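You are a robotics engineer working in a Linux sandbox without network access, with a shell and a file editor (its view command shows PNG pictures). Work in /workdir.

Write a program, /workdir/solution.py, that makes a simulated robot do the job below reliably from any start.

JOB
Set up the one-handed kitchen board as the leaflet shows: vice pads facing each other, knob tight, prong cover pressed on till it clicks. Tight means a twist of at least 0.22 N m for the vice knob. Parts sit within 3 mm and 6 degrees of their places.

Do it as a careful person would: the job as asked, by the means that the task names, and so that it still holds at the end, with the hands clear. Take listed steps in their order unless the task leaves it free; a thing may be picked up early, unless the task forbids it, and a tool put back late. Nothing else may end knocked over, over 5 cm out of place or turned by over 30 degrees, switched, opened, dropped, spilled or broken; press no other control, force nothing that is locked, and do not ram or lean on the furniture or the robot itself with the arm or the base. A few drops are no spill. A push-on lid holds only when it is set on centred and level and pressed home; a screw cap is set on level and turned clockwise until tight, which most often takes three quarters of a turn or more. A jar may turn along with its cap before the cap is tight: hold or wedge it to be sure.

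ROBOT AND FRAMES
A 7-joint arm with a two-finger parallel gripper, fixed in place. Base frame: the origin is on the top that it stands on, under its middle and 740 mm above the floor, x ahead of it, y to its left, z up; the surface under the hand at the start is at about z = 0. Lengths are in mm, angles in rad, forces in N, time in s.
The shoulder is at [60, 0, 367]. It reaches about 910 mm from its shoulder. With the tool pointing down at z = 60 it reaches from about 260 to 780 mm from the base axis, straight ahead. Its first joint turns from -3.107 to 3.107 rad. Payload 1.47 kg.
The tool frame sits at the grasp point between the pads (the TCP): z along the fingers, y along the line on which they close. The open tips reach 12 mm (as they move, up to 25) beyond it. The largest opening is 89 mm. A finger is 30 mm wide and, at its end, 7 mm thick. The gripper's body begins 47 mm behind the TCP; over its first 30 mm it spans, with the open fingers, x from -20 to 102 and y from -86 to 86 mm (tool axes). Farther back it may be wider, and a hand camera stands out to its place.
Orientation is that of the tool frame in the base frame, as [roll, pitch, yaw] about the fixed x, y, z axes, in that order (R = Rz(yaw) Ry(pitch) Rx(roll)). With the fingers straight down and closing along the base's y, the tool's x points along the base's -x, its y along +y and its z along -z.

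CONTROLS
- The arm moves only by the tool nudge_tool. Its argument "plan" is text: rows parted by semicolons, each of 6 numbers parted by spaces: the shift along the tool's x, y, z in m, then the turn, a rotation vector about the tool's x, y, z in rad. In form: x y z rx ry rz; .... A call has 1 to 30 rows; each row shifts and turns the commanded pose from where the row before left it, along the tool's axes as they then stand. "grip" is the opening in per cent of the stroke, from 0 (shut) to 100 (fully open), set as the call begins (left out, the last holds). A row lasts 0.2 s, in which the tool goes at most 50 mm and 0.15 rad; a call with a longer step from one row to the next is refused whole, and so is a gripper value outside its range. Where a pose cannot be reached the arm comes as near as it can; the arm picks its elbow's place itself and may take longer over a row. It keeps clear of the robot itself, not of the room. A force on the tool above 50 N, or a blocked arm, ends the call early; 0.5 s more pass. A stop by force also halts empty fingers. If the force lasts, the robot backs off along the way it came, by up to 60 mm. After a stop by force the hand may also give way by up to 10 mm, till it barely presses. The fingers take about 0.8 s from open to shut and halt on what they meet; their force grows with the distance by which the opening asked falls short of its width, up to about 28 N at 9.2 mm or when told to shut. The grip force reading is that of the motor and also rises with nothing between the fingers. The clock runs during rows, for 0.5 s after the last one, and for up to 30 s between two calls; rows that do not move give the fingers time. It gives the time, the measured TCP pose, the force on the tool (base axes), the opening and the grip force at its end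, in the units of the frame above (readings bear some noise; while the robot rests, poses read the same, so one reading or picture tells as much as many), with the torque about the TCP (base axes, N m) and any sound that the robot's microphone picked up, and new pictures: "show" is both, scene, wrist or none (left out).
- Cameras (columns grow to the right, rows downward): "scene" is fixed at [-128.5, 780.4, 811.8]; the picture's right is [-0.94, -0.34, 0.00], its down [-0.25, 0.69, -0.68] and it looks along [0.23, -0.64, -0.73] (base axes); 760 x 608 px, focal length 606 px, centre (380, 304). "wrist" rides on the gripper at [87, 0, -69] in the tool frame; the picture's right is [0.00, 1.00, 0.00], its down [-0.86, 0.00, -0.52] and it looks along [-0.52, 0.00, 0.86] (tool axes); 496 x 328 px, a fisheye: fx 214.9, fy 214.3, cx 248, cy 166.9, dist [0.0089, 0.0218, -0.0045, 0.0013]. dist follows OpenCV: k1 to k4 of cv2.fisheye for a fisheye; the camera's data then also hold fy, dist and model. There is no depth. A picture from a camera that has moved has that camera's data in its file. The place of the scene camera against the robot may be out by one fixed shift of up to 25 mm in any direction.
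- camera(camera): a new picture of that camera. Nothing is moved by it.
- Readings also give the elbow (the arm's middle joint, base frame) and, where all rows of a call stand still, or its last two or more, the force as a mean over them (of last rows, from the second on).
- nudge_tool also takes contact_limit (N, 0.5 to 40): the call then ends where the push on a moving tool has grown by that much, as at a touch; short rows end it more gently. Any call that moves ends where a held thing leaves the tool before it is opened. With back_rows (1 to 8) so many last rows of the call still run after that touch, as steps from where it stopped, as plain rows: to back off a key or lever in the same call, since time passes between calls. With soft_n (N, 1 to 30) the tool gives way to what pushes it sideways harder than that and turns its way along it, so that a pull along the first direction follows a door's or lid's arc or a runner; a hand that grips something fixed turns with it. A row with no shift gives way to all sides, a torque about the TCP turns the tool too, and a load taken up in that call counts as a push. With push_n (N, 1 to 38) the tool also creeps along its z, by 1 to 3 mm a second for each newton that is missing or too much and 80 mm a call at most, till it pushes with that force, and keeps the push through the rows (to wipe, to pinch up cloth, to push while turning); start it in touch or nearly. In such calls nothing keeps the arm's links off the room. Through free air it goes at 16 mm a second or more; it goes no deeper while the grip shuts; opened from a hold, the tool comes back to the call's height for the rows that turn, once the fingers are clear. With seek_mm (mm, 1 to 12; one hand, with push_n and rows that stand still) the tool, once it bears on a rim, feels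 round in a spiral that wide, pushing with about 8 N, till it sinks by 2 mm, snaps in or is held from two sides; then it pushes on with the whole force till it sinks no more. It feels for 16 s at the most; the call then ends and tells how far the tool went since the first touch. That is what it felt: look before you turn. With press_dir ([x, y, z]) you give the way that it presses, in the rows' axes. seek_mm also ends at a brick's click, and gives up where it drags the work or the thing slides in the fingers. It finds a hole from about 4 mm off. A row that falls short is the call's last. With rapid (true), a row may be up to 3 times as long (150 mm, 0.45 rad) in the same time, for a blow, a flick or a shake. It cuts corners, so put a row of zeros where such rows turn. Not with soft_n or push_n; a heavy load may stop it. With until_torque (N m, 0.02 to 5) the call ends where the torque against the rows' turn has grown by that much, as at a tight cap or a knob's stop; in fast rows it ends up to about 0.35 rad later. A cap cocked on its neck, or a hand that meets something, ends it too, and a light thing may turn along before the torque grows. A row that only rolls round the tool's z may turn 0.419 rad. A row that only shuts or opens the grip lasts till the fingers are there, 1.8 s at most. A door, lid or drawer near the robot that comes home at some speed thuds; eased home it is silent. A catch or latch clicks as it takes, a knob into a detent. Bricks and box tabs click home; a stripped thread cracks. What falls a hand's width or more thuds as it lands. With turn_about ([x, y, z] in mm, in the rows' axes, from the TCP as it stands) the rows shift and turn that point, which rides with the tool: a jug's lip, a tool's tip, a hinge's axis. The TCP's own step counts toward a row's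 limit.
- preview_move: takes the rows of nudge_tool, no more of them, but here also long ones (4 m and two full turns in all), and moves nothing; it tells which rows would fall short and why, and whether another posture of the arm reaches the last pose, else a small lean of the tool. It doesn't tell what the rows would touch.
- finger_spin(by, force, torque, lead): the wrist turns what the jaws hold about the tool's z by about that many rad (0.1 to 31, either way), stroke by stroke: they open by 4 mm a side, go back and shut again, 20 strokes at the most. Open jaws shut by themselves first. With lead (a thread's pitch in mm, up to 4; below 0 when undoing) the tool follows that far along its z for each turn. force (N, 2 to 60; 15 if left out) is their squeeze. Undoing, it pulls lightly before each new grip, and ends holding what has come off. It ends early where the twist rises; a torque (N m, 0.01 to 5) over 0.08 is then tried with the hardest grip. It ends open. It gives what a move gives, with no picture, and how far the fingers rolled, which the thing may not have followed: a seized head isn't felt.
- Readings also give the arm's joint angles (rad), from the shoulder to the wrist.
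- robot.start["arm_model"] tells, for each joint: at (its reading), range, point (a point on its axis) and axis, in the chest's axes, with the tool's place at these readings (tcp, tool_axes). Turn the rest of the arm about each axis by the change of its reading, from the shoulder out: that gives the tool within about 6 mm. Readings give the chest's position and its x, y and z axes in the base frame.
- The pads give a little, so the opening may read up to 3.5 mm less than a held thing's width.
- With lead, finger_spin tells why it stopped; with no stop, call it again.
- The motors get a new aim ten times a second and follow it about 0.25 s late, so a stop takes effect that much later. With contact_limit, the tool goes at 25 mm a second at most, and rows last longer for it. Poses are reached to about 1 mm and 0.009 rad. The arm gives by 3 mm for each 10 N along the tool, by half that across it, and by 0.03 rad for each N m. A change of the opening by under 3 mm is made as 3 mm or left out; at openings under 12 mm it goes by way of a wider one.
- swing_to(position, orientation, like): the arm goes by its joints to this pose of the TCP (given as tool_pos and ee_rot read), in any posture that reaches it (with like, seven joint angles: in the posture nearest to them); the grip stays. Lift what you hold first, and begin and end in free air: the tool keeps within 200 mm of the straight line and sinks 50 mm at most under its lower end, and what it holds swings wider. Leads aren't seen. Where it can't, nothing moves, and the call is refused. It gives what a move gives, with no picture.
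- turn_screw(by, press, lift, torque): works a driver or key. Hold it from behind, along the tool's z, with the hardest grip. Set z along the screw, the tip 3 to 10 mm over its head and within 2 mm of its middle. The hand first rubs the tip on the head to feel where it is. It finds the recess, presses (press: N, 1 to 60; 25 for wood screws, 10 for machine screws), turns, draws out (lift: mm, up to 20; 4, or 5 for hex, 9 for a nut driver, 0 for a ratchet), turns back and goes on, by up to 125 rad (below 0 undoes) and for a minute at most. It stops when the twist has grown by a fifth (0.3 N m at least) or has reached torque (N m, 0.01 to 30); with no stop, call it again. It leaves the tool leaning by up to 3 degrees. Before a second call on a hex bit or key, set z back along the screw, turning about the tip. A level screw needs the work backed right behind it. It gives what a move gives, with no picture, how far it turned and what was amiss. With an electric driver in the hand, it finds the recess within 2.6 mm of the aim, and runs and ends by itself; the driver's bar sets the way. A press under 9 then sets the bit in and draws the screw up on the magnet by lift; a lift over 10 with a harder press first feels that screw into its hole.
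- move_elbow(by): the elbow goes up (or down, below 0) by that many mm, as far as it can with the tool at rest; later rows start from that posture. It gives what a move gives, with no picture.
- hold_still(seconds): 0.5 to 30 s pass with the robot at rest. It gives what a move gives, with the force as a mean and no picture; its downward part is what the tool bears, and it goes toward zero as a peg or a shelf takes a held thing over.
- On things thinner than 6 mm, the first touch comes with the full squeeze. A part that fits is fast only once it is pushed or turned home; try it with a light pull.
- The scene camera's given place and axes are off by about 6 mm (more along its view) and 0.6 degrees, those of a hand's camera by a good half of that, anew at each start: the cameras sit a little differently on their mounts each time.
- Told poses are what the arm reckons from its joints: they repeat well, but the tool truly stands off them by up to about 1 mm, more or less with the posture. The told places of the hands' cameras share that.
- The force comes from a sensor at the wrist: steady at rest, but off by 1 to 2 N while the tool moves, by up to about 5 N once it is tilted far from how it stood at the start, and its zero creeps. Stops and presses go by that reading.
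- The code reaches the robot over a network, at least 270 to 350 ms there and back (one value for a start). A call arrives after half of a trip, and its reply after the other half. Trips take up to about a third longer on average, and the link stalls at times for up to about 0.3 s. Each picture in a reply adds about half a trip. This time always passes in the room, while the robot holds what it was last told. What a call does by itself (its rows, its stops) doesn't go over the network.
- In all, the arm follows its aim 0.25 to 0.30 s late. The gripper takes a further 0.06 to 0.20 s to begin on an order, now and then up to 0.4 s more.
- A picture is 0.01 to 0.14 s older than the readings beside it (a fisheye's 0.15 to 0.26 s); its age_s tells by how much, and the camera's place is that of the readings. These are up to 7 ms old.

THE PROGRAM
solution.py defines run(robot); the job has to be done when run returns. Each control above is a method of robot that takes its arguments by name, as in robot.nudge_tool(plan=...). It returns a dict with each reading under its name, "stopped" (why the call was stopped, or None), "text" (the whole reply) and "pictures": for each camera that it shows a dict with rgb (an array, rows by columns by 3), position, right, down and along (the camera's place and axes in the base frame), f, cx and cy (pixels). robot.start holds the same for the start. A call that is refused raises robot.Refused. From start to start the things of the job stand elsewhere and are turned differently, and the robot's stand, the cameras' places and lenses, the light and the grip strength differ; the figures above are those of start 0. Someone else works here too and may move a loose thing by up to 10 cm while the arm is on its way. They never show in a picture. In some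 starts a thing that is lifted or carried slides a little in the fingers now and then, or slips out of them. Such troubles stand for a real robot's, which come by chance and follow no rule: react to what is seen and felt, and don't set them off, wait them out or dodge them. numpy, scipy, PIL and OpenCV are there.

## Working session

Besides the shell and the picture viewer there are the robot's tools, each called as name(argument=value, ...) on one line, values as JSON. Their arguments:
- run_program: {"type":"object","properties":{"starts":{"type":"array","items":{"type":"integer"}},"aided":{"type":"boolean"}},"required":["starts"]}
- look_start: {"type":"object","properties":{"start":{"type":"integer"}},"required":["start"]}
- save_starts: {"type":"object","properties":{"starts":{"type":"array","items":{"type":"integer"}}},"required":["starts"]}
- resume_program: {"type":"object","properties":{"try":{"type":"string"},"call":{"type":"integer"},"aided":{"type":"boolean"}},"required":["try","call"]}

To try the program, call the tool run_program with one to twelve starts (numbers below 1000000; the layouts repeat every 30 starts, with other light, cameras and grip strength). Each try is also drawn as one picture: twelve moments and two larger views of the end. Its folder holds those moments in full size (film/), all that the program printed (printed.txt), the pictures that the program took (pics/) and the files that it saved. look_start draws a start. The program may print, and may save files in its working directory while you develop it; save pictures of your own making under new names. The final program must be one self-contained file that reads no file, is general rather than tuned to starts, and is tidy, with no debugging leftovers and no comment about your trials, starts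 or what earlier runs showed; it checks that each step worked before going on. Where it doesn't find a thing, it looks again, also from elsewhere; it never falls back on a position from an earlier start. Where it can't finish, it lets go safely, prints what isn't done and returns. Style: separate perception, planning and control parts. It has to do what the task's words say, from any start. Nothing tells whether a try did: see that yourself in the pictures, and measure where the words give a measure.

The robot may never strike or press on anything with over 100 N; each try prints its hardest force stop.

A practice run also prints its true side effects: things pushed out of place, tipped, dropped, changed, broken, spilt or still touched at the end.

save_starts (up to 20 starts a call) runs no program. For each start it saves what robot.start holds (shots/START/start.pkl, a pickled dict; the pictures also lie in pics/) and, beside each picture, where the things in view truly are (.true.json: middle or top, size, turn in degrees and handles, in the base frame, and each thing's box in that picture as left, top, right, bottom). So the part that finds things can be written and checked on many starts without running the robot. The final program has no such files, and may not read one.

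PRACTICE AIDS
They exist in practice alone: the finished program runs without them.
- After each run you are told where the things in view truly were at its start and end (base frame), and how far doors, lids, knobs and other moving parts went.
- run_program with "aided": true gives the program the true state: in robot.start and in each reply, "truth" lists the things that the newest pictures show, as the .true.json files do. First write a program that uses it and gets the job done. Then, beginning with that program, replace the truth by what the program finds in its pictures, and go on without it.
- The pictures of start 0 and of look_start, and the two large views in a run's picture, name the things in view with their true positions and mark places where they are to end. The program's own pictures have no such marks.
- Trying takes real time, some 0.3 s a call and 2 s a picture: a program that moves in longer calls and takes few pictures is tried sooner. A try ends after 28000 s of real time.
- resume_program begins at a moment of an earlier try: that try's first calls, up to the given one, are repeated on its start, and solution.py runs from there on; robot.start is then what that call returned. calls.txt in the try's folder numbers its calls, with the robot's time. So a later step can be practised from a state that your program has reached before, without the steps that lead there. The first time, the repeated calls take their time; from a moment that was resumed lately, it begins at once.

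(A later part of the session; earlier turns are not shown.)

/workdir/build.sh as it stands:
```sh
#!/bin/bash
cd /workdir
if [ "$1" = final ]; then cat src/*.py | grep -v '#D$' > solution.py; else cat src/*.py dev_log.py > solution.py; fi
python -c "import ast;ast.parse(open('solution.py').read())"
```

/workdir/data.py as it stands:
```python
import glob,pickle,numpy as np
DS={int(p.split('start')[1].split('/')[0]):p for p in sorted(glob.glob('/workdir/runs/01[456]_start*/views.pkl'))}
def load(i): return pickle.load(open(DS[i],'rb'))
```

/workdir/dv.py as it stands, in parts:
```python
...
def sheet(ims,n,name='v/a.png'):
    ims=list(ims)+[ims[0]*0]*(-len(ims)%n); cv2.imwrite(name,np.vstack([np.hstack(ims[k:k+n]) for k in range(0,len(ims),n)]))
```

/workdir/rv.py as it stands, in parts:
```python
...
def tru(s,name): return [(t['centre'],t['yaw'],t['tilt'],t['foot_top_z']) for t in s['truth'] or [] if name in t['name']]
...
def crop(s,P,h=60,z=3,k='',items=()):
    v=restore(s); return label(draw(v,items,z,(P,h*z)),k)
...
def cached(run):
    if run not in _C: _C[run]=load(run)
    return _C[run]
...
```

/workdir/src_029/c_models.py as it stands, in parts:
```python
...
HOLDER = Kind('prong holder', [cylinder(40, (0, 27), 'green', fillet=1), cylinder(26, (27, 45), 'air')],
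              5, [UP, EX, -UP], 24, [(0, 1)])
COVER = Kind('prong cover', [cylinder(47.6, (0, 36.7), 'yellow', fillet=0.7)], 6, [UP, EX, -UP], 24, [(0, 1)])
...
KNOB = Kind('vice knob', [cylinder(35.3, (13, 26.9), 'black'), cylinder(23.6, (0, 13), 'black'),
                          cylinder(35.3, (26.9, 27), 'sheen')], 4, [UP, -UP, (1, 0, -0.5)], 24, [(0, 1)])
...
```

```bash
cd /workdir && cat src/j_job.py
```

```text
# =============================================================================
# Control: the job
# =============================================================================

class Job(Worker):
    """Surveys the table and works through the leaflet's steps."""

    ATTEMPTS = 20

    def __init__(self, robot):
        super().__init__(robot)
        self.done, self.troubles, self.attempts = {}, {}, [0] * len(STEPS)
        self.board_origin = None

    # ---- finding things

    def survey(self):
        """Look all round, find the board, correct the camera on it, and find everything else."""
        arm, world = self.arm, self.world
        arm.line(shifted(arm.pose, max(0, 380 - arm.pose[2, 3]) * UP), 40)
        views = []
        for radius, height in ((480, 520), (380, 560), (560, 500)):
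            views += self.views_from(survey_postures(radius, height, arm.pose[1, 3] > 0))
            if not (views and world.find_board(views)):
                continue
            world.balance_colours(views)
            world.find_leaflet(views)
            close = self.views_from(calibration_postures(world.board, self.cloud, self.obstacles))
            board, quality = calibrate(world.board, close + nearest_views(views, world.board[:3, 3], 4), [])
            log('calibrated', len(close), quality, board[:3, 3], offset(world.calibration.mount, np.eye(4)))  #D
            if quality > 0.6:
                break
        else:
            raise Setback('the board was not found')
        world.set_board(board)
        self.board_origin = board[:3, 3]
        world.detect(views + close)
        if world.missing():
            self.search(world.missing())

    def search(self, kinds):
        """Look over the table bit by bit, from where a part was last lost outwards, until the kinds are found."""
        world = self.world
        grid = np.array([(x, y, -10.0) for x in (-440, -220, 0, 220, 440) for y in (-170, 140)])
        places = [place for place in carry(world.board, grid) if clearance(STAND, place + 70 * UP) > 0]
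        origin = self.arm.pose[:3, 3] if world.last_lost is None else world.last_lost
        places = [origin * (1, 1, 0)] + sorted(places, key=lambda place: np.linalg.norm(place - origin))
        world.last_lost = None
        self.arm.grip(FULL_OPENING)
        for place in places:
            if not set(kinds) & set(world.missing()):
                return
            log('search', place.round(), [k.name for k in world.missing()])  #D
            views = self.look_at(place, 2, 300)
            if views:
                world.review(views)

    def locate(self, kind):
        """A loose part of a kind, freshly measured from close by, and the views of it.

        One that lies on the board comes first, since it may be in the way of the others.
        """
        world = self.world
        for _ in range(5):
            if not world.loose(kind):
                self.search([kind])
            if not world.loose(kind):
                break
            thing = max(world.loose(kind),
                        key=lambda t: (world.support(t.middle) == BOARD_TOP, self.planner.elbow_room(t)))
            place = thing.middle
            self.arm.grip(FULL_OPENING)
            views = self.look_at(place, 3, without=[thing])
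            if not views:
                raise Setback('the %s cannot be seen from close by' % kind.name)
            known = list(world.things)
            world.review(views, thing)
            for found in world.loose(kind):
                if found not in known and np.linalg.norm(found.middle - place) < 30:
                    return found, views
            if not world.loose(kind):
                world.last_lost = place
        raise Setback('the %s was not found' % kind.name)

    # ---- single actions

    def make_room(self, index):
        """Slide the board out, with the shut fingers in its pocket, where the robot's stand overhangs its holes."""
        world, arm = self.world, self.arm
        in_pocket = frame((*POCKET, tip_depth(0) - 8), about(UP, [0, PI]) @ POINTING_DOWN)
        for _ in range(3):
            shift = min(self.planner.shove(index), 44 - 0.9 * np.linalg.norm(world.board[:3, 3] - self.board_origin))
            if shift < 5:
                return
            arm.grip(0)
            q, cost = best_postures(world.board @ in_pocket, self.obstacles)
            self.fly_over(world.board @ in_pocket[cost.argmin()], q[cost.argmin()])
            self.follow_board([self.view()])
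            self.descend(world.board @ in_pocket[cost.argmin()])
            start, way = arm.pose, world.board[:3, 1]
            # Short strokes that rise a little keep the board's feet from digging in.
            for _ in range(int(shift / 2) + 4):
                if (arm.pose - start)[:3, 3] @ way < shift + POCKET_PLAY - 1.5:
                    arm.line(shifted(arm.pose, 4 * way + 0.4 * UP), 1.4, contact_limit=14)
            log('   shoved', shift, arm.pose[:3, 3] - start[:3, 3], arm.force)  #D
            world.set_board(shoved(world.board, max(0.0, (arm.pose - start)[:3, 3] @ way - POCKET_PLAY)))
            arm.line(shifted(arm.pose, -POCKET_PLAY * way))
            self.follow_board(self.look_at(world.board[:3, 3], 1, 260))

    def plan(self, thing, step):
        """A part's next move as the robot confirms it can make it, or None; and whether it leads to the seat."""
        for _ in range(8):
            plan, direct = self.planner.transfer(thing, step)
            if plan is None:
                break
            self.arm.grip(plan.width + PLAY)
            barred = [pose @ plan.hold for pose in plan.poses if not self.arm.could_reach(pose @ plan.hold)]
            log('plan', direct, show(plan), *['BARRED %s %s' % (b[:3, 3].round(), self.arm.preview(b)) for b in barred])  #D
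            if not barred:
                return plan, direct
            self.planner.vetoes += barred
        return None, False

    def line_up(self, step):
        """Bring the held part to just above its seat.

        Gives the tool's pose at which the part is to be let go, and how far above that it may first meet something.
        """
        world = self.world
        for _ in range(8):
            plan = self.planner.fitting(step, self.grip)
            if plan is None:
                break
            goal = inverse(world.board) @ plan.poses[0]
            drop = step.entry - (goal[2, 3] - step.seat[2, 3])
            try:
                self.fly_over(plan.poses[0] @ inverse(self.in_hand), plan.postures[0])
            except OutOfReach:
                continue
            for close in (False, True):
                view = self.view()
                slid = self.see_load(view)
                self.follow_board([view])
                if slid or np.linalg.norm((world.board @ goal - plan.poses[0])[:3, 3]) > 4:
                    break
                tool = world.board @ goal @ inverse(self.in_hand)
                if close:
                    self.arm.settle(shifted(tool, (drop + 3) * UP), 0.2)
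                    return tool, drop
                self.descend(shifted(tool, (drop + 5) * UP))
        raise Setback('the part cannot be fitted as it is held')

    def insert(self, step):
        """Set the held part into its seat and push it home; a knob is only set onto its stud. True at a click."""
        arm = self.arm
        for attempt in range(4):
            tool, drop = self.line_up(step)
            log('   lined up', offset(arm.pose, tool))  #D
            allowed = drop - 1.2 if step.kind is KNOB else 0.36 * drop
            beyond = -step.push / Arm.STIFFNESS if drop < step.entry - 1 else 3
            above, clicked = self.touch_down(tool, step.push, beyond)
            if above > allowed and attempt:
                unloaded = arm.force
                arm.run([Arm.STILL] * 4, push_n=min(step.push, 12), seek_mm=4, press_dir=(-arm.pose[2, :3]).tolist())
                above = arm.pose[2, 3] - tool[2, 3]
                log('   seek', above, arm.reply['text'][-300:].replace('\n', ' '))  #D
                arm.ease(unloaded)
            self.feel_load()
            if above < allowed:
                return clicked
            if self.unsure and abs(above - drop) < 6:
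                # A picture leaves open how far along the line of sight the part has slid; the touch tells.
                sight = unit(self.in_hand[:3, 3] - CAMERA_IN_TOOL)
                self.in_hand = shifted(self.in_hand, sight * (above - drop) / max(-tool[2, :3] @ sight, 0.5))
                self.unsure = False
            arm.line(shifted(arm.pose, (drop + 6 - above) * UP), 3)
            self.feel_load()
        raise Setback('the part does not go in')

    def tighten(self, unloaded, end):
        """Turn on in small steps, at most to an angle of the last joint; gives the largest twist borne at rest."""
        twist = self.arm.moment[2] - unloaded
        for _ in range(12):
            if twist > TIGHT + 0.12 or self.arm.joints[6] > end:
                break
            self.arm.roll(0.03)
            twist = max(twist, self.arm.moment[2] - unloaded)
            log('   stroke on', round(self.arm.moment[2] - unloaded, 3), self.arm.joints[6])  #D
        return twist

    def screw_down(self, step):
        """Turn the held knob clockwise, stroke by stroke; True once it has borne more than the twist asked for."""
        arm, world = self.arm, self.world
        origin, zero, unloaded = arm.pose, arm.joints[6], arm.moment[2]
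        travel = origin[2, 3] - (world.board @ step.seat @ inverse(self.in_hand))[2, 3]
        back, forward = roll_range(arm.joints, working_cloud(self.width)[0], world.solids(slab=False))
        log('   rolls', back, forward, arm.joints, arm.moment)  #D
        turned = 0.0
        for _ in range(int(60 / (forward - back)) + 2 if forward - back > 0.5 else 0):
            start = arm.joints[6]
            stopped = not arm.roll(zero + forward - start, 0.1, THREAD_PITCH, until_torque=TIGHT + 0.03)
            twist = self.tighten(unloaded, zero + forward) if stopped else 0.0
            turned += arm.joints[6] - start
            log('   stroke', round(turned, 1), round(twist, 3), arm.force, arm.pose[:3, 3] - origin[:3, 3], round(travel, 1))  #D
            if twist > TIGHT + (0.12 if arm.joints[6] > zero + forward else 0.05):
                return True
            arm.grip(self.width + PLAY)
            arm.roll(zero + back - arm.joints[6])
            depth = min(THREAD_PITCH * turned / (2 * PI), travel)
            arm.settle(origin @ frame((0, 0, depth), about(UP, back)), 0.3)
            unloaded = arm.moment[2]
            arm.grip(0)
            self.feel_load()
        return False

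    def press_home(self, thing, step):
        """Press on a part's top with the shut fingers."""
        plan = choose_hold([presses(thing.kind)], [self.planner.where_it_lies(thing)])
        if plan is None:
            raise Setback('the top of the %s is out of reach' % thing.kind.name)
        tool = plan.poses[0] @ plan.hold
        self.arm.grip(0)
        self.fly_over(tool, plan.postures[0])
        self.descend(tool)
        self.touch_down(tool, step.push + 8, PRESS_GAP + 3 + thing.pose[2, 3] - (self.world.board @ step.seat)[2, 3])
        self.rise()

    def inspect(self, thing, step, views):
        """Whether the views show a part right home in its seat; the known world takes over what they show."""
        self.follow_board(views)
        seen, miss = self.world.misfit(thing, step, views)
        log('inspect', thing.kind.name, 'q%.2f a%.2f' % (seen.quality, seen.agreement), miss)  #D
        aside, proud, turn = np.linalg.norm(miss[:2]), miss[2], np.linalg.norm(miss[3:])
        home = seen.belief > 0.9 and aside < 2.4 and proud < 1.5 and turn < 0.07
        thing.pose, thing.seat = seen.pose, inverse(self.world.board) @ seen.pose if home else None
        thing.quality, thing.agreement, thing.pixels = seen.quality, seen.agreement, seen.pixels
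        return home

    def secure(self, thing, step, fast):
        """Look at a part that was set in, and press on it if it stands proud or is not fast. True once it is home."""
        for pressed in (False, True):
            views = self.look_at(thing.middle, 1, without=[thing], views=[self.view()])
            if self.inspect(thing, step, views) and (fast or pressed):
                return True
            thing.seat = None
            may_press = step.kind not in (KNOB, SLIDING_JAW, HOLDER) and self.world.sits_in(thing, step)
            if pressed or not may_press or thing.belief < 0.9:
                return False
            self.press_home(thing, step)

    def verify(self, index, views=()):
        """Whether a fitted part is still in its seat; if it is not, its step counts as not done."""
        thing, step = self.done[index], STEPS[index]
        near = nearest_views(views, thing.middle, 3, self.world.occluders([thing]))
        if self.world.shut_in(step) or near and self.inspect(thing, step, near):
            return True
        if not self.inspect(thing, step, self.look_at(thing.middle, 3, without=[thing])):
            del self.done[index]
        return index in self.done

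    # ---- the steps

    def fetch(self, thing, step, views):
        """Take up a step's part so that it can be fitted; False where it only got to a better place on the way."""
        if step.kind is KNOB and np.linalg.norm((thing.pose - self.world.board @ step.seat)[:2, 3]) < 4:
            # A knob that sits on its stud is screwed on from there.
            plan = choose_hold(grips(KNOB), [self.planner.where_it_lies(thing, step.lean)])
            if plan is not None:
                self.arm.grip(plan.width + PLAY)
                self.take_hold(thing, plan, views)
                return True
        plan, direct = self.plan(thing, step)
        if plan is None:
            self.drag_out(thing)
            return False
        self.take_hold(thing, plan, views)
        self.rise()
        if not direct:
            self.lay_down(plan.poses[-1])
        return direct

    def attempt(self, index):
        """One go at a step; gives the part if it ends in its seat."""
        step = STEPS[index]
        if step.kind in GUARDS:
            self.make_room(index)
        thing, views = self.locate(step.kind)
        if step.kind is not KNOB and self.world.sits_in(thing, step):
            if self.secure(thing, step, step.kind is not COVER):
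                return thing
            thing, views = self.locate(step.kind)
        # A go that went wrong may have disturbed the part underneath.
        if self.attempts[index] > 1 and step.needs is not None and not self.verify(STEP_OF[step.needs]):
            return None
        if not self.fetch(thing, step, views):
            return None
        on_stud = step.kind is KNOB and (self.arm.pose @ self.in_hand)[2, 3] < BOARD_TOP + STUD_HEIGHT + 1
        clicked = not on_stud and self.insert(step)
        fast = self.screw_down(step) if step.kind is KNOB else clicked or step.kind is not COVER
        thing = self.let_go()
        return thing if self.secure(thing, step, fast) else None

    def next_step(self):
        """The first step that is still to do and can be done, or None."""
        fitted = [thing.kind for thing in self.done.values()]
        for index, step in enumerate(STEPS):
            ready = step.needs in fitted + [None] and step.under not in fitted
            if index not in self.done and ready and self.attempts[index] < self.ATTEMPTS:
                return index
        return None

    def perform(self, index):
        log('==== step', STEPS[index].kind.name)  #D
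        self.attempts[index] += 1
        try:
            thing = self.attempt(index)
        except (Setback, ValueError, self.arm.robot.Refused) as setback:
            log('SETBACK', setback, __import__('traceback').format_exc() if isinstance(setback, ValueError) else '')  #D
            self.troubles[index] = str(setback)
            self.free_hand()
            return
        if thing is not None:
            self.done[index] = thing

    def check(self):
        """Look over the whole board once more."""
        log('==== check')  #D
        self.arm.grip(FULL_OPENING)
        ends = carry(self.world.board, np.outer((-90, 90), EX))
        views = [view for end in ends for view in self.look_at(end, 2, 230)]
        for index in list(self.done):
            self.verify(index, views)

    def work(self):
        self.survey()
        for _ in range(4):
            while self.next_step() is not None:
                self.perform(self.next_step())
            try:
                self.check()
            except Setback:
                log('SETBACK in check', __import__('sys').exc_info()[1])  #D
                continue
            if self.next_step() is None:
                return

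    def finish(self):
        """Leave the hand empty and clear of the board, and tell how things stand."""
        self.free_hand()
        self.arm.line(shifted(self.arm.pose, max(0, 220 - self.arm.pose[2, 3]) * UP))
        for index, step in enumerate(STEPS):
            if index not in self.done:
                print('Not done: %s (%s).' % (step.kind.name, self.troubles.get(index, 'it is not in its place')))
        if len(self.done) == len(STEPS):
            print('The board is set up.')


def run(robot):
    job = Job(robot)
    watch(job)  #D
    try:
        job.work()
    except (Setback, ValueError, robot.Refused) as trouble:
        print('Stopped: %s.' % trouble)
    job.finish()
```

```bash
cd /workdir && cat src/f_motion.py; cat rv.py dev_drop.py dev_short.py dev_log.py
```

```text
# =============================================================================
# Planning: postures and paths
# =============================================================================

# The hand travels above the layer in which things may stand, and goes into it only straight down.
LAYER = box((-2000, 2000), (-2000, 2000), (-200, 60))
HOVER = 84.0
UNKNOWN_ROOM = box((-2000, 2000), (-2000, 2000), (-200, 275))
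FOREARM_BALLS = np.array([(0, 0, 0, 90), (-60, 0, 50, 75), (-77, 0, 130, 60), (-77, 0, 210, 55), (-77, 0, 280, 60)])
ELBOW_TO_POLE = 125.0
WRIST_BALLS = np.array([(0, 0, 0, 62), (-76, 0, 0, 52), (-76, 0, 60, 50)])


def arm_clearance(q, obstacles):
    """Least distance of the arm's links from the obstacles and from its own stand."""
    elbow, wrist, _ = link_frames(q)
    centres = np.concatenate([carry(elbow, FOREARM_BALLS[:, :3]), carry(wrist, WRIST_BALLS[:, :3])], -2)
    radii = np.r_[FOREARM_BALLS[:, 3], WRIST_BALLS[:, 3]]
    gaps = clearance(obstacles + STAND + [TABLE], centres, 140) - radii
    return np.minimum(gaps.min(-1), POLE.distance(centres[..., 0, :]) - ELBOW_TO_POLE)


def posture_cost(q, obstacles):
    """Low for an upright arm that is far from its joint limits; infinite for one that cannot be used."""
    cost = np.full(q.shape[:-1], np.inf)
    slack = np.minimum(q - JOINT_LOW, JOINT_HIGH - q)
    usable = (slack.min(-1) > 0.04) & (q[..., 3] > 0.5) & (q[..., 1] < 1.6) & (q[..., 5] > -1.35) & (q[..., 5] < 2.3)
    if usable.any():
        q, slack = q[usable], slack[usable]
        elbow, wrist, _ = link_frames(q)
        gap = arm_clearance(q, obstacles)
        value = (4 * elbow[:, 2, 1] ** 2 + 0.3 * q[:, 2] ** 2 + 0.12 * np.abs(q[:, 4]) ** 3
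                 + 12 * (np.maximum(0.35 - slack, 0) ** 2).sum(-1) + 6 * np.maximum(0.85 - q[:, 3], 0) ** 2
                 + (np.maximum(25 - gap, 0) / 25) ** 2)
        cost[usable] = np.where((gap > 0) & (elbow[:, 2, 3] > np.minimum(wrist[:, 2, 3], 450)), value, np.inf)
    return cost


def best_postures(tools, obstacles, near=None, pull=1.0):
    """The cheapest posture and its cost for each tool pose, drawn towards the postures near."""
    last = np.tile(np.linspace(-2.95, 2.95, 40), (len(tools), 1))
    rows = np.arange(len(tools))
    for width in (0.15, 0.03, None):
        q = solve_arm(tools, last)
        cost = posture_cost(q, obstacles)
        if near is not None:
            cost = cost + pull * np.nan_to_num(((q - np.asarray(near)[..., None, :]) ** 2).sum(-1))
        pick = cost.argmin(1)
        if width is None:
            return q[rows, pick], cost[rows, pick]
        last = last[rows, pick % last.shape[1], None] + np.linspace(-width, width, 7)


def between(a, b, step):
    """Postures from a (left out) to b, no joint moving by more than its step."""
    n = max(1, int(np.ceil((np.abs(b - a) / step).max())))
    return a + np.outer(np.arange(1, n + 1) / n, b - a)


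def plan_path(start, goal, cloud, obstacles, margin=22.0):
    """Postures that lead the hand (cloud, in the tool frame) clear of everything, or None."""
    solids = obstacles + STAND + [TABLE]

    def gaps(q):
        tools = tool_pose(q)
        hand = clearance(solids, carry(tools, cloud), margin + 1).min(-1)
        return np.minimum(hand, arm_clearance(q, obstacles) + 10), tools[:, :3, 3]

    end_gaps, ends = gaps(np.array([start, goal]))

    def clear(q):
        gap, places = gaps(q)
        away = np.linalg.norm(places[:, None] - ends, axis=-1)
        return (gap >= np.minimum(margin, (end_gaps - 3 + 0.15 * away).min(-1))).all()

    rng = np.random.default_rng(0)
    n = 500
    vias = start + np.stack([rng.uniform(0, 0.4, n), rng.uniform(0.6, 1, n)], 1)[..., None] * (goal - start)
    bend = rng.normal(size=(n, 1, 2)) * 0.7 + rng.normal(size=(n, 2, 2)) * 0.5
    bend *= rng.uniform(0.05, 0.8, (n, 1, 1))
    bend[0] = 0
    vias[..., 1] += bend[..., 0]
    vias[..., 3] += bend[..., 1]
    vias[..., 5] -= bend.sum(-1) * np.cos(vias[..., 4])
    routes = np.concatenate([np.tile(start, (n, 1, 1)), vias, np.tile(goal, (n, 1, 1))], 1)
    routes = routes[((vias > JOINT_LOW + 0.03) & (vias < JOINT_HIGH - 0.03)).all((1, 2)) | (np.arange(n) == 0)]
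    lengths = np.linalg.norm(np.diff(routes, axis=1)[..., :6], axis=-1).sum(1)
    for route in routes[np.argsort(lengths)]:
        legs = list(zip(route, route[1:]))
        if clear(route[1:3]) and all(clear(between(a, b, 0.05)) for a, b in legs):
            return [goal] if np.ptp(lengths) and np.array_equal(route, routes[0]) else list(route[1:])
    return None


def hover_pose(tool, cloud, obstacles):
    """The pose straight above a tool pose from which the hand can travel."""
    least = max(0.0, HOVER - carry(tool, cloud)[:, 2].min())
    poses = shifted(tool, np.outer(least + np.arange(9) * 10, UP))
    gaps = clearance(obstacles + STAND, carry(poses, cloud), 14).min(-1)
    return poses[np.argmax(gaps - 0.3 * np.arange(9))]


def roll_range(q, cloud, obstacles):
    """How far the last joint can turn back and forward from a posture with the hand clear."""
    ends = []
    for sign in (-1, 1):
        rolls = sign * np.arange(0, 5.5, 0.1)
        gaps = clearance(obstacles + STAND, carry(tool_pose(q + np.outer(rolls, np.eye(7)[6])), cloud), 12).min(-1)
        free = (gaps >= min(10, gaps[0] - 1)) & (sign * (q[6] + rolls) < 2.6)
        ends.append(rolls[max(np.argmin(np.r_[free, False]) - 1, 0)])
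    return ends


def route_over(start, goal, cloud, obstacles):
    """A path by way of a posture high above the table, or None."""
    for share, height in itertools.product((0.5, 0.1, 0.9), (330, 420)):
        middle = start + share * (goal - start)
        bearing = np.arctan2(*(tool_pose(middle)[:2, 3] - SHOULDER[:2])[::-1])
        place = about(UP, bearing) @ (380, 0, height) + SHOULDER * EX
        tools = frame(place, about(UP, spread(PI, PI / 4)) @ POINTING_DOWN)
        q, cost = best_postures(tools, obstacles, middle, 0.1)
        first = plan_path(start, q[cost.argmin()], cloud, obstacles, 12) if np.isfinite(cost.min()) else None
        second = plan_path(q[cost.argmin()], goal, cloud, obstacles, 12) if first else None
        if second:
            return first + second
    return None


def survey_postures(radius, height, from_left):
    """Postures on an arc round the robot, the camera looking down and inwards by turns."""
    bearings = np.radians(np.linspace(95, -125, 11))[::1 if from_left else -1]
    axes = about(UP, bearings) @ about(EY, -np.resize([0.55, 0.1], len(bearings))) @ POINTING_DOWN
    eyes = about(UP, bearings) @ (radius, 0, height) + SHOULDER * EX
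    q, cost = best_postures(frame(eyes - axes @ CAMERA_IN_TOOL, axes), [UNKNOWN_ROOM])
    return q[np.isfinite(cost)]


def calibration_postures(board, cloud, obstacles):
    """Postures over the board at two heights, with the camera all round the tool's axis."""
    outward = board[:2, 3] - SHOULDER[:2]
    place = SHOULDER[:2] + unit(outward) * max(np.linalg.norm(outward), 250)
    rolls = np.arctan2(*outward[::-1]) + np.array([-2.4, -0.8, 0.8, 2.4, 2.4, 0.8, -0.8, -2.4])
    tools = frame([(*place, z) for z in np.repeat([200, 150], 4)], about(UP, rolls) @ POINTING_DOWN)
    q, cost = best_postures(tools, obstacles)
    return q[np.isfinite(cost) & (clearance(obstacles + STAND, carry(tools, cloud)).min(-1) > 20)]


def viewpoints(target, distance, count, start, cloud, obstacles, occluders, taken=()):
    """Postures from which the camera sees a point, from sides that differ from each other and from those taken."""
    leans = np.concatenate([[np.zeros(3)]] + [lean * about(UP, spread(PI, PI / 4))[:, 0] for lean in (0.35, 0.7)])
    axes = (rot(leans)[:, None] @ about(UP, spread(PI, PI / 6)) @ POINTING_DOWN).reshape(-1, 3, 3)
    ranges = np.repeat([distance, 1.3 * distance], len(axes))
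    axes = np.concatenate([axes, axes])
    sights = axes @ about(EY, -0.5)[:, 2]
    eyes = target - ranges[:, None] * sights
    tools = frame(eyes - axes @ CAMERA_IN_TOOL, axes)
    q, cost = best_postures(tools, obstacles)
    lines = target + 20 * about(UP, spread(PI, PI / 2))[:, 0] - eyes[:, None]
    hidden = first_hit(occluders + STAND, eyes[:, None], unit(lines))[0] < np.linalg.norm(lines, axis=-1) - 25
    cost += 6 * hidden.mean(1) + 3 * (ranges / distance - 1) + 3 * (1 + axes[:, 2, 2])
    usable = np.isfinite(cost)
    gaps = clearance(obstacles + STAND + [LAYER], carry(tools[usable], cloud), 30).min(-1)
    cost[usable] += np.where(gaps > 20, (30 - gaps) / 20, np.inf)
    chosen, taken = [], list(taken)
    for _ in range(count if np.isfinite(cost).any() else 0):
        alike = sum(4 * np.exp(-((sights - sight) ** 2).sum(1) / 0.3) for sight in taken)
        pick = np.argmin(cost + alike + 0.03 * np.nan_to_num((q - start) ** 2).sum(1))
        chosen.append(q[pick])
        taken.append(sights[pick])
        start = q[pick]
    return chosen


from dv import *
import pickle
def log(*a,level=0): print(*a)
KINDS=list(KIT)
def load(run):
    import glob
    d=glob.glob('/workdir/runs/%s*'%run)[0]
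    f=open(d+'/views.pkl','rb'); V=[None]
    while True:
        try: V.append(pickle.load(f))
        except EOFError: break
    return V
def restore(s,cal=None):
    if cal is None:
        cal=Calibration(); vars(cal).update(s['cal'])
    pic=dict(s['pic']); pic['rgb']=cv2.imdecode(pic['rgb'],1)
    v=View(pic,s['tool'],s['opening'],cal)
    if s['held']: v.load=placed(KINDS[s['held'][0]].solids,v.tool@s['held'][1])
    return v
def world_of(s):
    w=World(); vars(w.calibration).update(s['cal']); w.board=s['board']; w.leaflet=s['leaflet']
    for k,p,seat in s['things']:
        t=Thing(KINDS[k],p,1,.8,1000); t.seat=seat; w.things.append(t)
    return w
def tru(s,name): return [(t['centre'],t['yaw'],t['tilt'],t['foot_top_z']) for t in s['truth'] or [] if name in t['name']]
def label(im,t):
    im=np.ascontiguousarray(im); cv2.putText(im,str(t),(4,16),0,.5,(255,255,255),1); return im
def boxc(K):
    return np.array([(K.reach(a)-K.reach(-a))/2 for a in np.eye(3)])
def held_report(V):
    last=None
    for k,s in enumerate(V):
        if s is None or not s['held']: last=None if s is None or not s['held'] else last; continue
        K=KINDS[s['held'][0]]; v=restore(s); P=v.tool@s['held'][1]; c=carry(P,boxc(K)[None])[0]
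        T=[t for t in tru(s,K.name) if np.linalg.norm(t[0]-c)<40]
        if not T: continue
        t=T[0]; loc=carry(inverse(v.tool),np.array([t[0]],float))[0]
        print('--' if last is None else '  ',k,K.name[:10],'true in tool',loc.round(1),'est',carry(s['held'][1],boxc(K)[None])[0].round(1),'tilt true %d est %.1f'%(t[2],np.degrees(np.arccos(P[2,2]))),'z',round(v.tool[2,3]))
        last=k
def pic(s,k=''): return label(cv2.imdecode(s['pic']['rgb'],1)[...,::-1],k)
def crop(s,P,h=60,z=3,k='',items=()):
    v=restore(s); return label(draw(v,items,z,(P,h*z)),k)
_C={}
def cached(run):
    if run not in _C: _C[run]=load(run)
    return _C[run]
def lines(run,a,b,width=170):
    for l in open('/workdir/runs/%s/log0.txt'%run):
        f=l.split()
        try: v=int(f[2])
        except: continue
        if a<=v<=b and 'board' not in f[3]: print(l.rstrip()[:width])
def admits(run,K,after):
    return [int(l.split()[2]) for l in open('/workdir/runs/%s/log0.txt'%run) if 'admit '+K.name in l and int(l.split()[2])>after]


_dropped = set()
_insert = Job.insert
def _drop_first(self, step):
    key = [k for k, s in enumerate(STEPS) if s is step][0]
    if key in _dropped:
        return _insert(self, step)
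    _dropped.add(key)
    w, arm = self.world, self.arm
    rng = np.random.default_rng(int(abs(w.board[0, 3] * 977 + w.board[1, 3] * 131)) + key)
    here, seat = (arm.pose @ self.in_hand)[:3, 3], (w.board @ step.seat)[:3, 3]
    on_board = rng.random() < 0.35
    for n in range(400):
        place = (here + rng.uniform(0.2, 1.0) * (seat - here) + rng.normal(size=3) * 25) * (1, 1, 0)
        gap = min(clearance(w.solids(), place + 10 * UP), clearance(STAND, place + 80 * UP))
        if not (w.support(place) > 25 if on_board and n < 200 else -5 < gap < 25):
            continue
        axes = about(UP, rng.uniform(-1, 1)) @ arm.pose[:3, :3]
        tool = frame(place + 40 * UP - axes @ self.held.kind.middle(self.in_hand), axes)
        tool = hover_pose(tool, self.cloud, self.obstacles)
        q, cost = best_postures(tool[None], self.obstacles, arm.joints, 0.1)
        if np.isfinite(cost[0]) and clearance(self.obstacles + STAND, carry(tool, self.cloud)).min() > 13:
            self.travel(q[0])
            log('TESTDROP', self.held.kind.name, place.round(), round(float(gap)))
            arm.grip(self.width + 12)
            arm.grip(0)
            self.feel_load()
    return _insert(self, step)
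Job.insert = _drop_first
def _work(self):
    self.survey()
    for index in ONLY:
        while index not in self.done and self.attempts[index] < 6:
            self.perform(index)
Job.work = _work


# ---- development aids
import time as _time, pickle as _pickle
np.set_printoptions(suppress=True, precision=3, linewidth=250)
_JOB = [None]
_SHOTS = []
def log(*a, level=0):
    t = _JOB[0].arm.reply['t'] if _JOB[0] else 0
    n = _JOB[0].calls[0] if _JOB[0] else 0
    print('%4d %5.0f %3d' % (n, t, len(_SHOTS)), *a, file=open('log%d.txt' % level, 'a'))
def show(pl):
    if pl is None: return 'NONE'
    return 'c%.1f w%.0f ' % (pl.cost, pl.width) + ' '.join('%s tilt%.0f' % ((P @ pl.hold)[:3, 3].round().astype(int), np.degrees(np.arccos(np.clip(-(P @ pl.hold)[2, 2], -1, 1)))) for P in pl.poses)
def watch(job):
    _JOB[0] = job; job.calls = [0]
    take = job.arm.take
    def counted(reply):
        take(reply); job.calls[0] += 1
        if 'heard' in reply['text']: log('   HEARD', reply['text'][reply['text'].index('heard'):][:80].replace('\n', ' '))
    job.arm.take = counted
    view = job.view
    def saved():
        v = view(); r = job.arm.reply; w = job.world; pic = dict(v.data); pic['rgb'] = cv2.imencode('.png', pic['rgb'])[1]
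        state = dict(pic=pic, tool=job.arm.pose, opening=job.arm.opening, joints=job.arm.joints, cal=vars(w.calibration).copy(), board=w.board, leaflet=w.leaflet, truth=r.get('truth'),
                     things=[(list(KIT).index(t.kind), t.pose, t.seat) for t in w.things], held=None if job.held is None else (list(KIT).index(job.held.kind), job.in_hand, job.width))
        _pickle.dump(state, open('views.pkl', 'ab')); _SHOTS.append(0)
        return v
    job.view = saved
    fin = job.finish
    def finish():
        fin(); log('END cpu %.0f' % _time.process_time(), job.world.board[:3, 3] if job.world.board is not None else '')
    job.finish = finish
```

```bash
cd /workdir && ./build.sh && cat dv.py && ls runs | tail -20 && cat > q.py <<'EOF'
from rv import *
ims=[]
for run,ks,K in [('033_start10',(91,92,93),COVER),('033_start5',(90,91,92),COVER),('033_start2',(107,108,109),HOLDER),('033_start11',(75,76,77),HOLDER)]:
    V=cached(run)
    for k in ks:
        T=tru(V[k],K.name)
        if not T: print('no',run,k); continue
        print(run,k,T)
        ims.append(crop(V[k],np.array(T[0][0],float),45,4,'%s %d'%(run[-3:],k)))
sheet(ims,3)
EOF
OMP_NUM_THREADS=1 python q.py
```

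```text
import glob,time,sys
def log(*a,level=0): print(*a)
for f in sorted(glob.glob('/workdir/src/*.py')): exec(compile(open(f).read(),f,'exec'))
from data import *
from util import L
np.set_printoptions(suppress=True,precision=3,linewidth=200)
def mkview(r,cal): return View(r['pictures']['wrist'],frame(r['tool_pos'],Rotation.from_euler('xyz',r['ee_rot']).as_matrix()),min(r['grip_width'],88.7),cal)
def tboard(T):
    B=[t for t in T if 'board' in t['name']][0]; return frame((*B['centre'][:2],28),about(UP,np.radians(B['yaw'])))
def draw(view,items,s=3,crop=None,occ=(),reach=2,wire=()):
    im=np.clip(view.rgb[...,::-1]*255,0,255).astype(np.uint8); im=cv2.resize(im,None,fx=s,fy=s,interpolation=cv2.INTER_CUBIC)
    for solids in items:
        e=Edges(solids,view,occ,reach)
        for p,w,m in zip(view.project(e.points),e.weights,e.misses):
            cv2.circle(im,tuple(((p+.5)*s-.5).round().astype(int).tolist()),1,(0,255,0) if w>.3 and abs(m)<.6 else (255,0,255) if w>.3 else (255,255,0),-1)
    for so in wire:
        for p in view.project(so.edges(2/view.scale(so.pose[:3,3]),view.eye)[0]): cv2.circle(im,tuple(((p+.5)*s-.5).round().astype(int).tolist()),0,(0,255,255),-1)
    if crop is not None:
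        c=((view.project(np.array(crop[0],float))+.5)*s).astype(int); h=crop[1]
        im=cv2.copyMakeBorder(im,h,h,h,h,0); c=np.clip(c,0,[496*s,328*s]); im=im[c[1]:c[1]+2*h,c[0]:c[0]+2*h]
    return im
def sheet(ims,n,name='v/a.png'):
    ims=list(ims)+[ims[0]*0]*(-len(ims)%n); cv2.imwrite(name,np.vstack([np.hstack(ims[k:k+n]) for k in range(0,len(ims),n)]))
029_start31
029_start32
029_start33
029_start34
029_start35
029_start36
029_start37
029_start38
029_start39
029_start40
029_start41
030_start40
031_start40
032_start40
033_start0
033_start10
033_start11
033_start2
033_start5
033_start6
033_start10 91 [([382.0, 306.0, 19.0], -124.0, 180, [0.0, 37.0])]
033_start10 92 [([382.0, 306.0, 19.0], -124.0, 180, [0.0, 37.0])]
033_start10 93 [([382.0, 306.0, 19.0], -124.0, 180, [0.0, 37.0])]
033_start5 90 [([708.0, 79.0, 19.0], -166.0, 180, [0.0, 37.0])]
033_start5 91 [([708.0, 79.0, 19.0], -166.0, 180, [0.0, 37.0])]
033_start5 92 [([708.0, 79.0, 19.0], -166.0, 180, [0.0, 37.0])]
033_start2 107 [([324.0, -73.0, 20.0], 177.0, 90, [-3.0, 43.0])]
033_start2 108 [([324.0, -73.0, 20.0], 177.0, 90, [-3.0, 43.0])]
033_start2 109 [([324.0, -73.0, 20.0], 177.0, 90, [-3.0, 43.0])]
033_start11 75 [([357.0, 125.0, 38.0], -120.0, 91, [10.0, 66.0])]
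033_start11 76 [([357.0, 125.0, 38.0], -120.0, 91, [10.0, 66.0])]
033_start11 77 [([357.0, 125.0, 38.0], -120.0, 91, [10.0, 66.0])]
```

View /workdir/v/a.png

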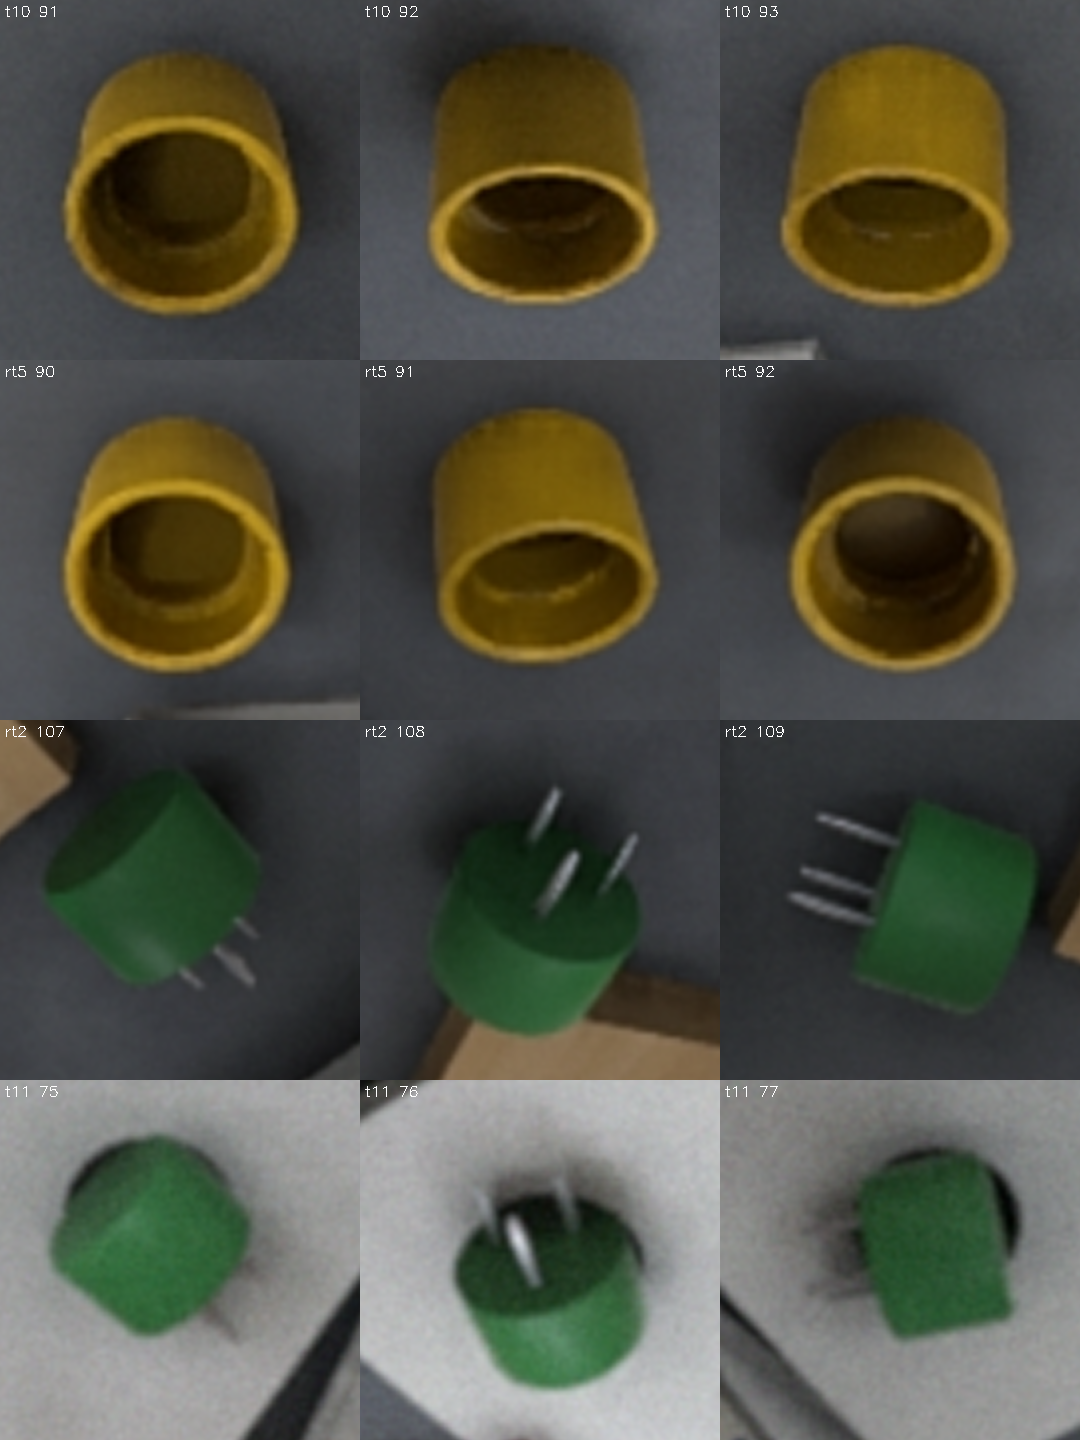

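```bash
cd /workdir && cat > q.py <<'EOF'
from rv import *
ims=[]
for run,ks,K in [('033_start10',(496,497,498,521),KNOB),('033_start11',(241,242,243,244),KNOB),('033_start5',(424,425,426,449),KNOB),('033_start6',(155,156,157),KNOB),('033_start2',(663,),KNOB)]:
    V=cached(run)
    for k in ks:
        T=tru(V[k],'knob')
        if not T: print('no',run,k); continue
        print(run,k,T)
        ims.append(crop(V[k],np.array(T[0][0],float),35,4,'%s %d'%(run[-3:],k)))
sheet(ims,4)
EOF
OMP_NUM_THREADS=1 python q.py
```

```text
033_start10 496 [([304.0, -3.0, 46.0], 91.0, 90, [25.0, 67.0])]
033_start10 497 [([304.0, -3.0, 46.0], 91.0, 90, [25.0, 67.0])]
033_start10 498 [([304.0, -3.0, 46.0], 91.0, 90, [25.0, 67.0])]
033_start10 521 [([281.0, 2.0, 42.0], 70.0, 180, [28.0, 55.0])]
033_start11 241 [([385.0, -103.0, 18.0], 18.0, 90, [-7.0, 43.0])]
033_start11 242 [([385.0, -103.0, 18.0], 18.0, 90, [-7.0, 43.0])]
033_start11 243 [([385.0, -103.0, 18.0], 18.0, 90, [-7.0, 43.0])]
033_start11 244 [([385.0, -103.0, 18.0], 18.0, 90, [-7.0, 43.0])]
033_start5 424 [([277.0, -194.0, 18.0], 172.0, 90, [-3.0, 39.0])]
033_start5 425 [([277.0, -194.0, 18.0], 172.0, 90, [-3.0, 39.0])]
033_start5 426 [([277.0, -194.0, 18.0], 172.0, 90, [-3.0, 39.0])]
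033_start5 449 [([261.0, -173.0, 14.0], 179.0, 180, [0.0, 27.0])]
033_start6 155 [([-33.0, -221.0, 34.0], 118.0, 180, [20.0, 47.0])]
033_start6 156 [([-33.0, -221.0, 34.0], 118.0, 180, [20.0, 47.0])]
033_start6 157 [([-33.0, -221.0, 34.0], 118.0, 180, [20.0, 47.0])]
033_start2 663 [([425.0, -370.0, 14.0], -65.0, 180, [0.0, 27.0])]
```

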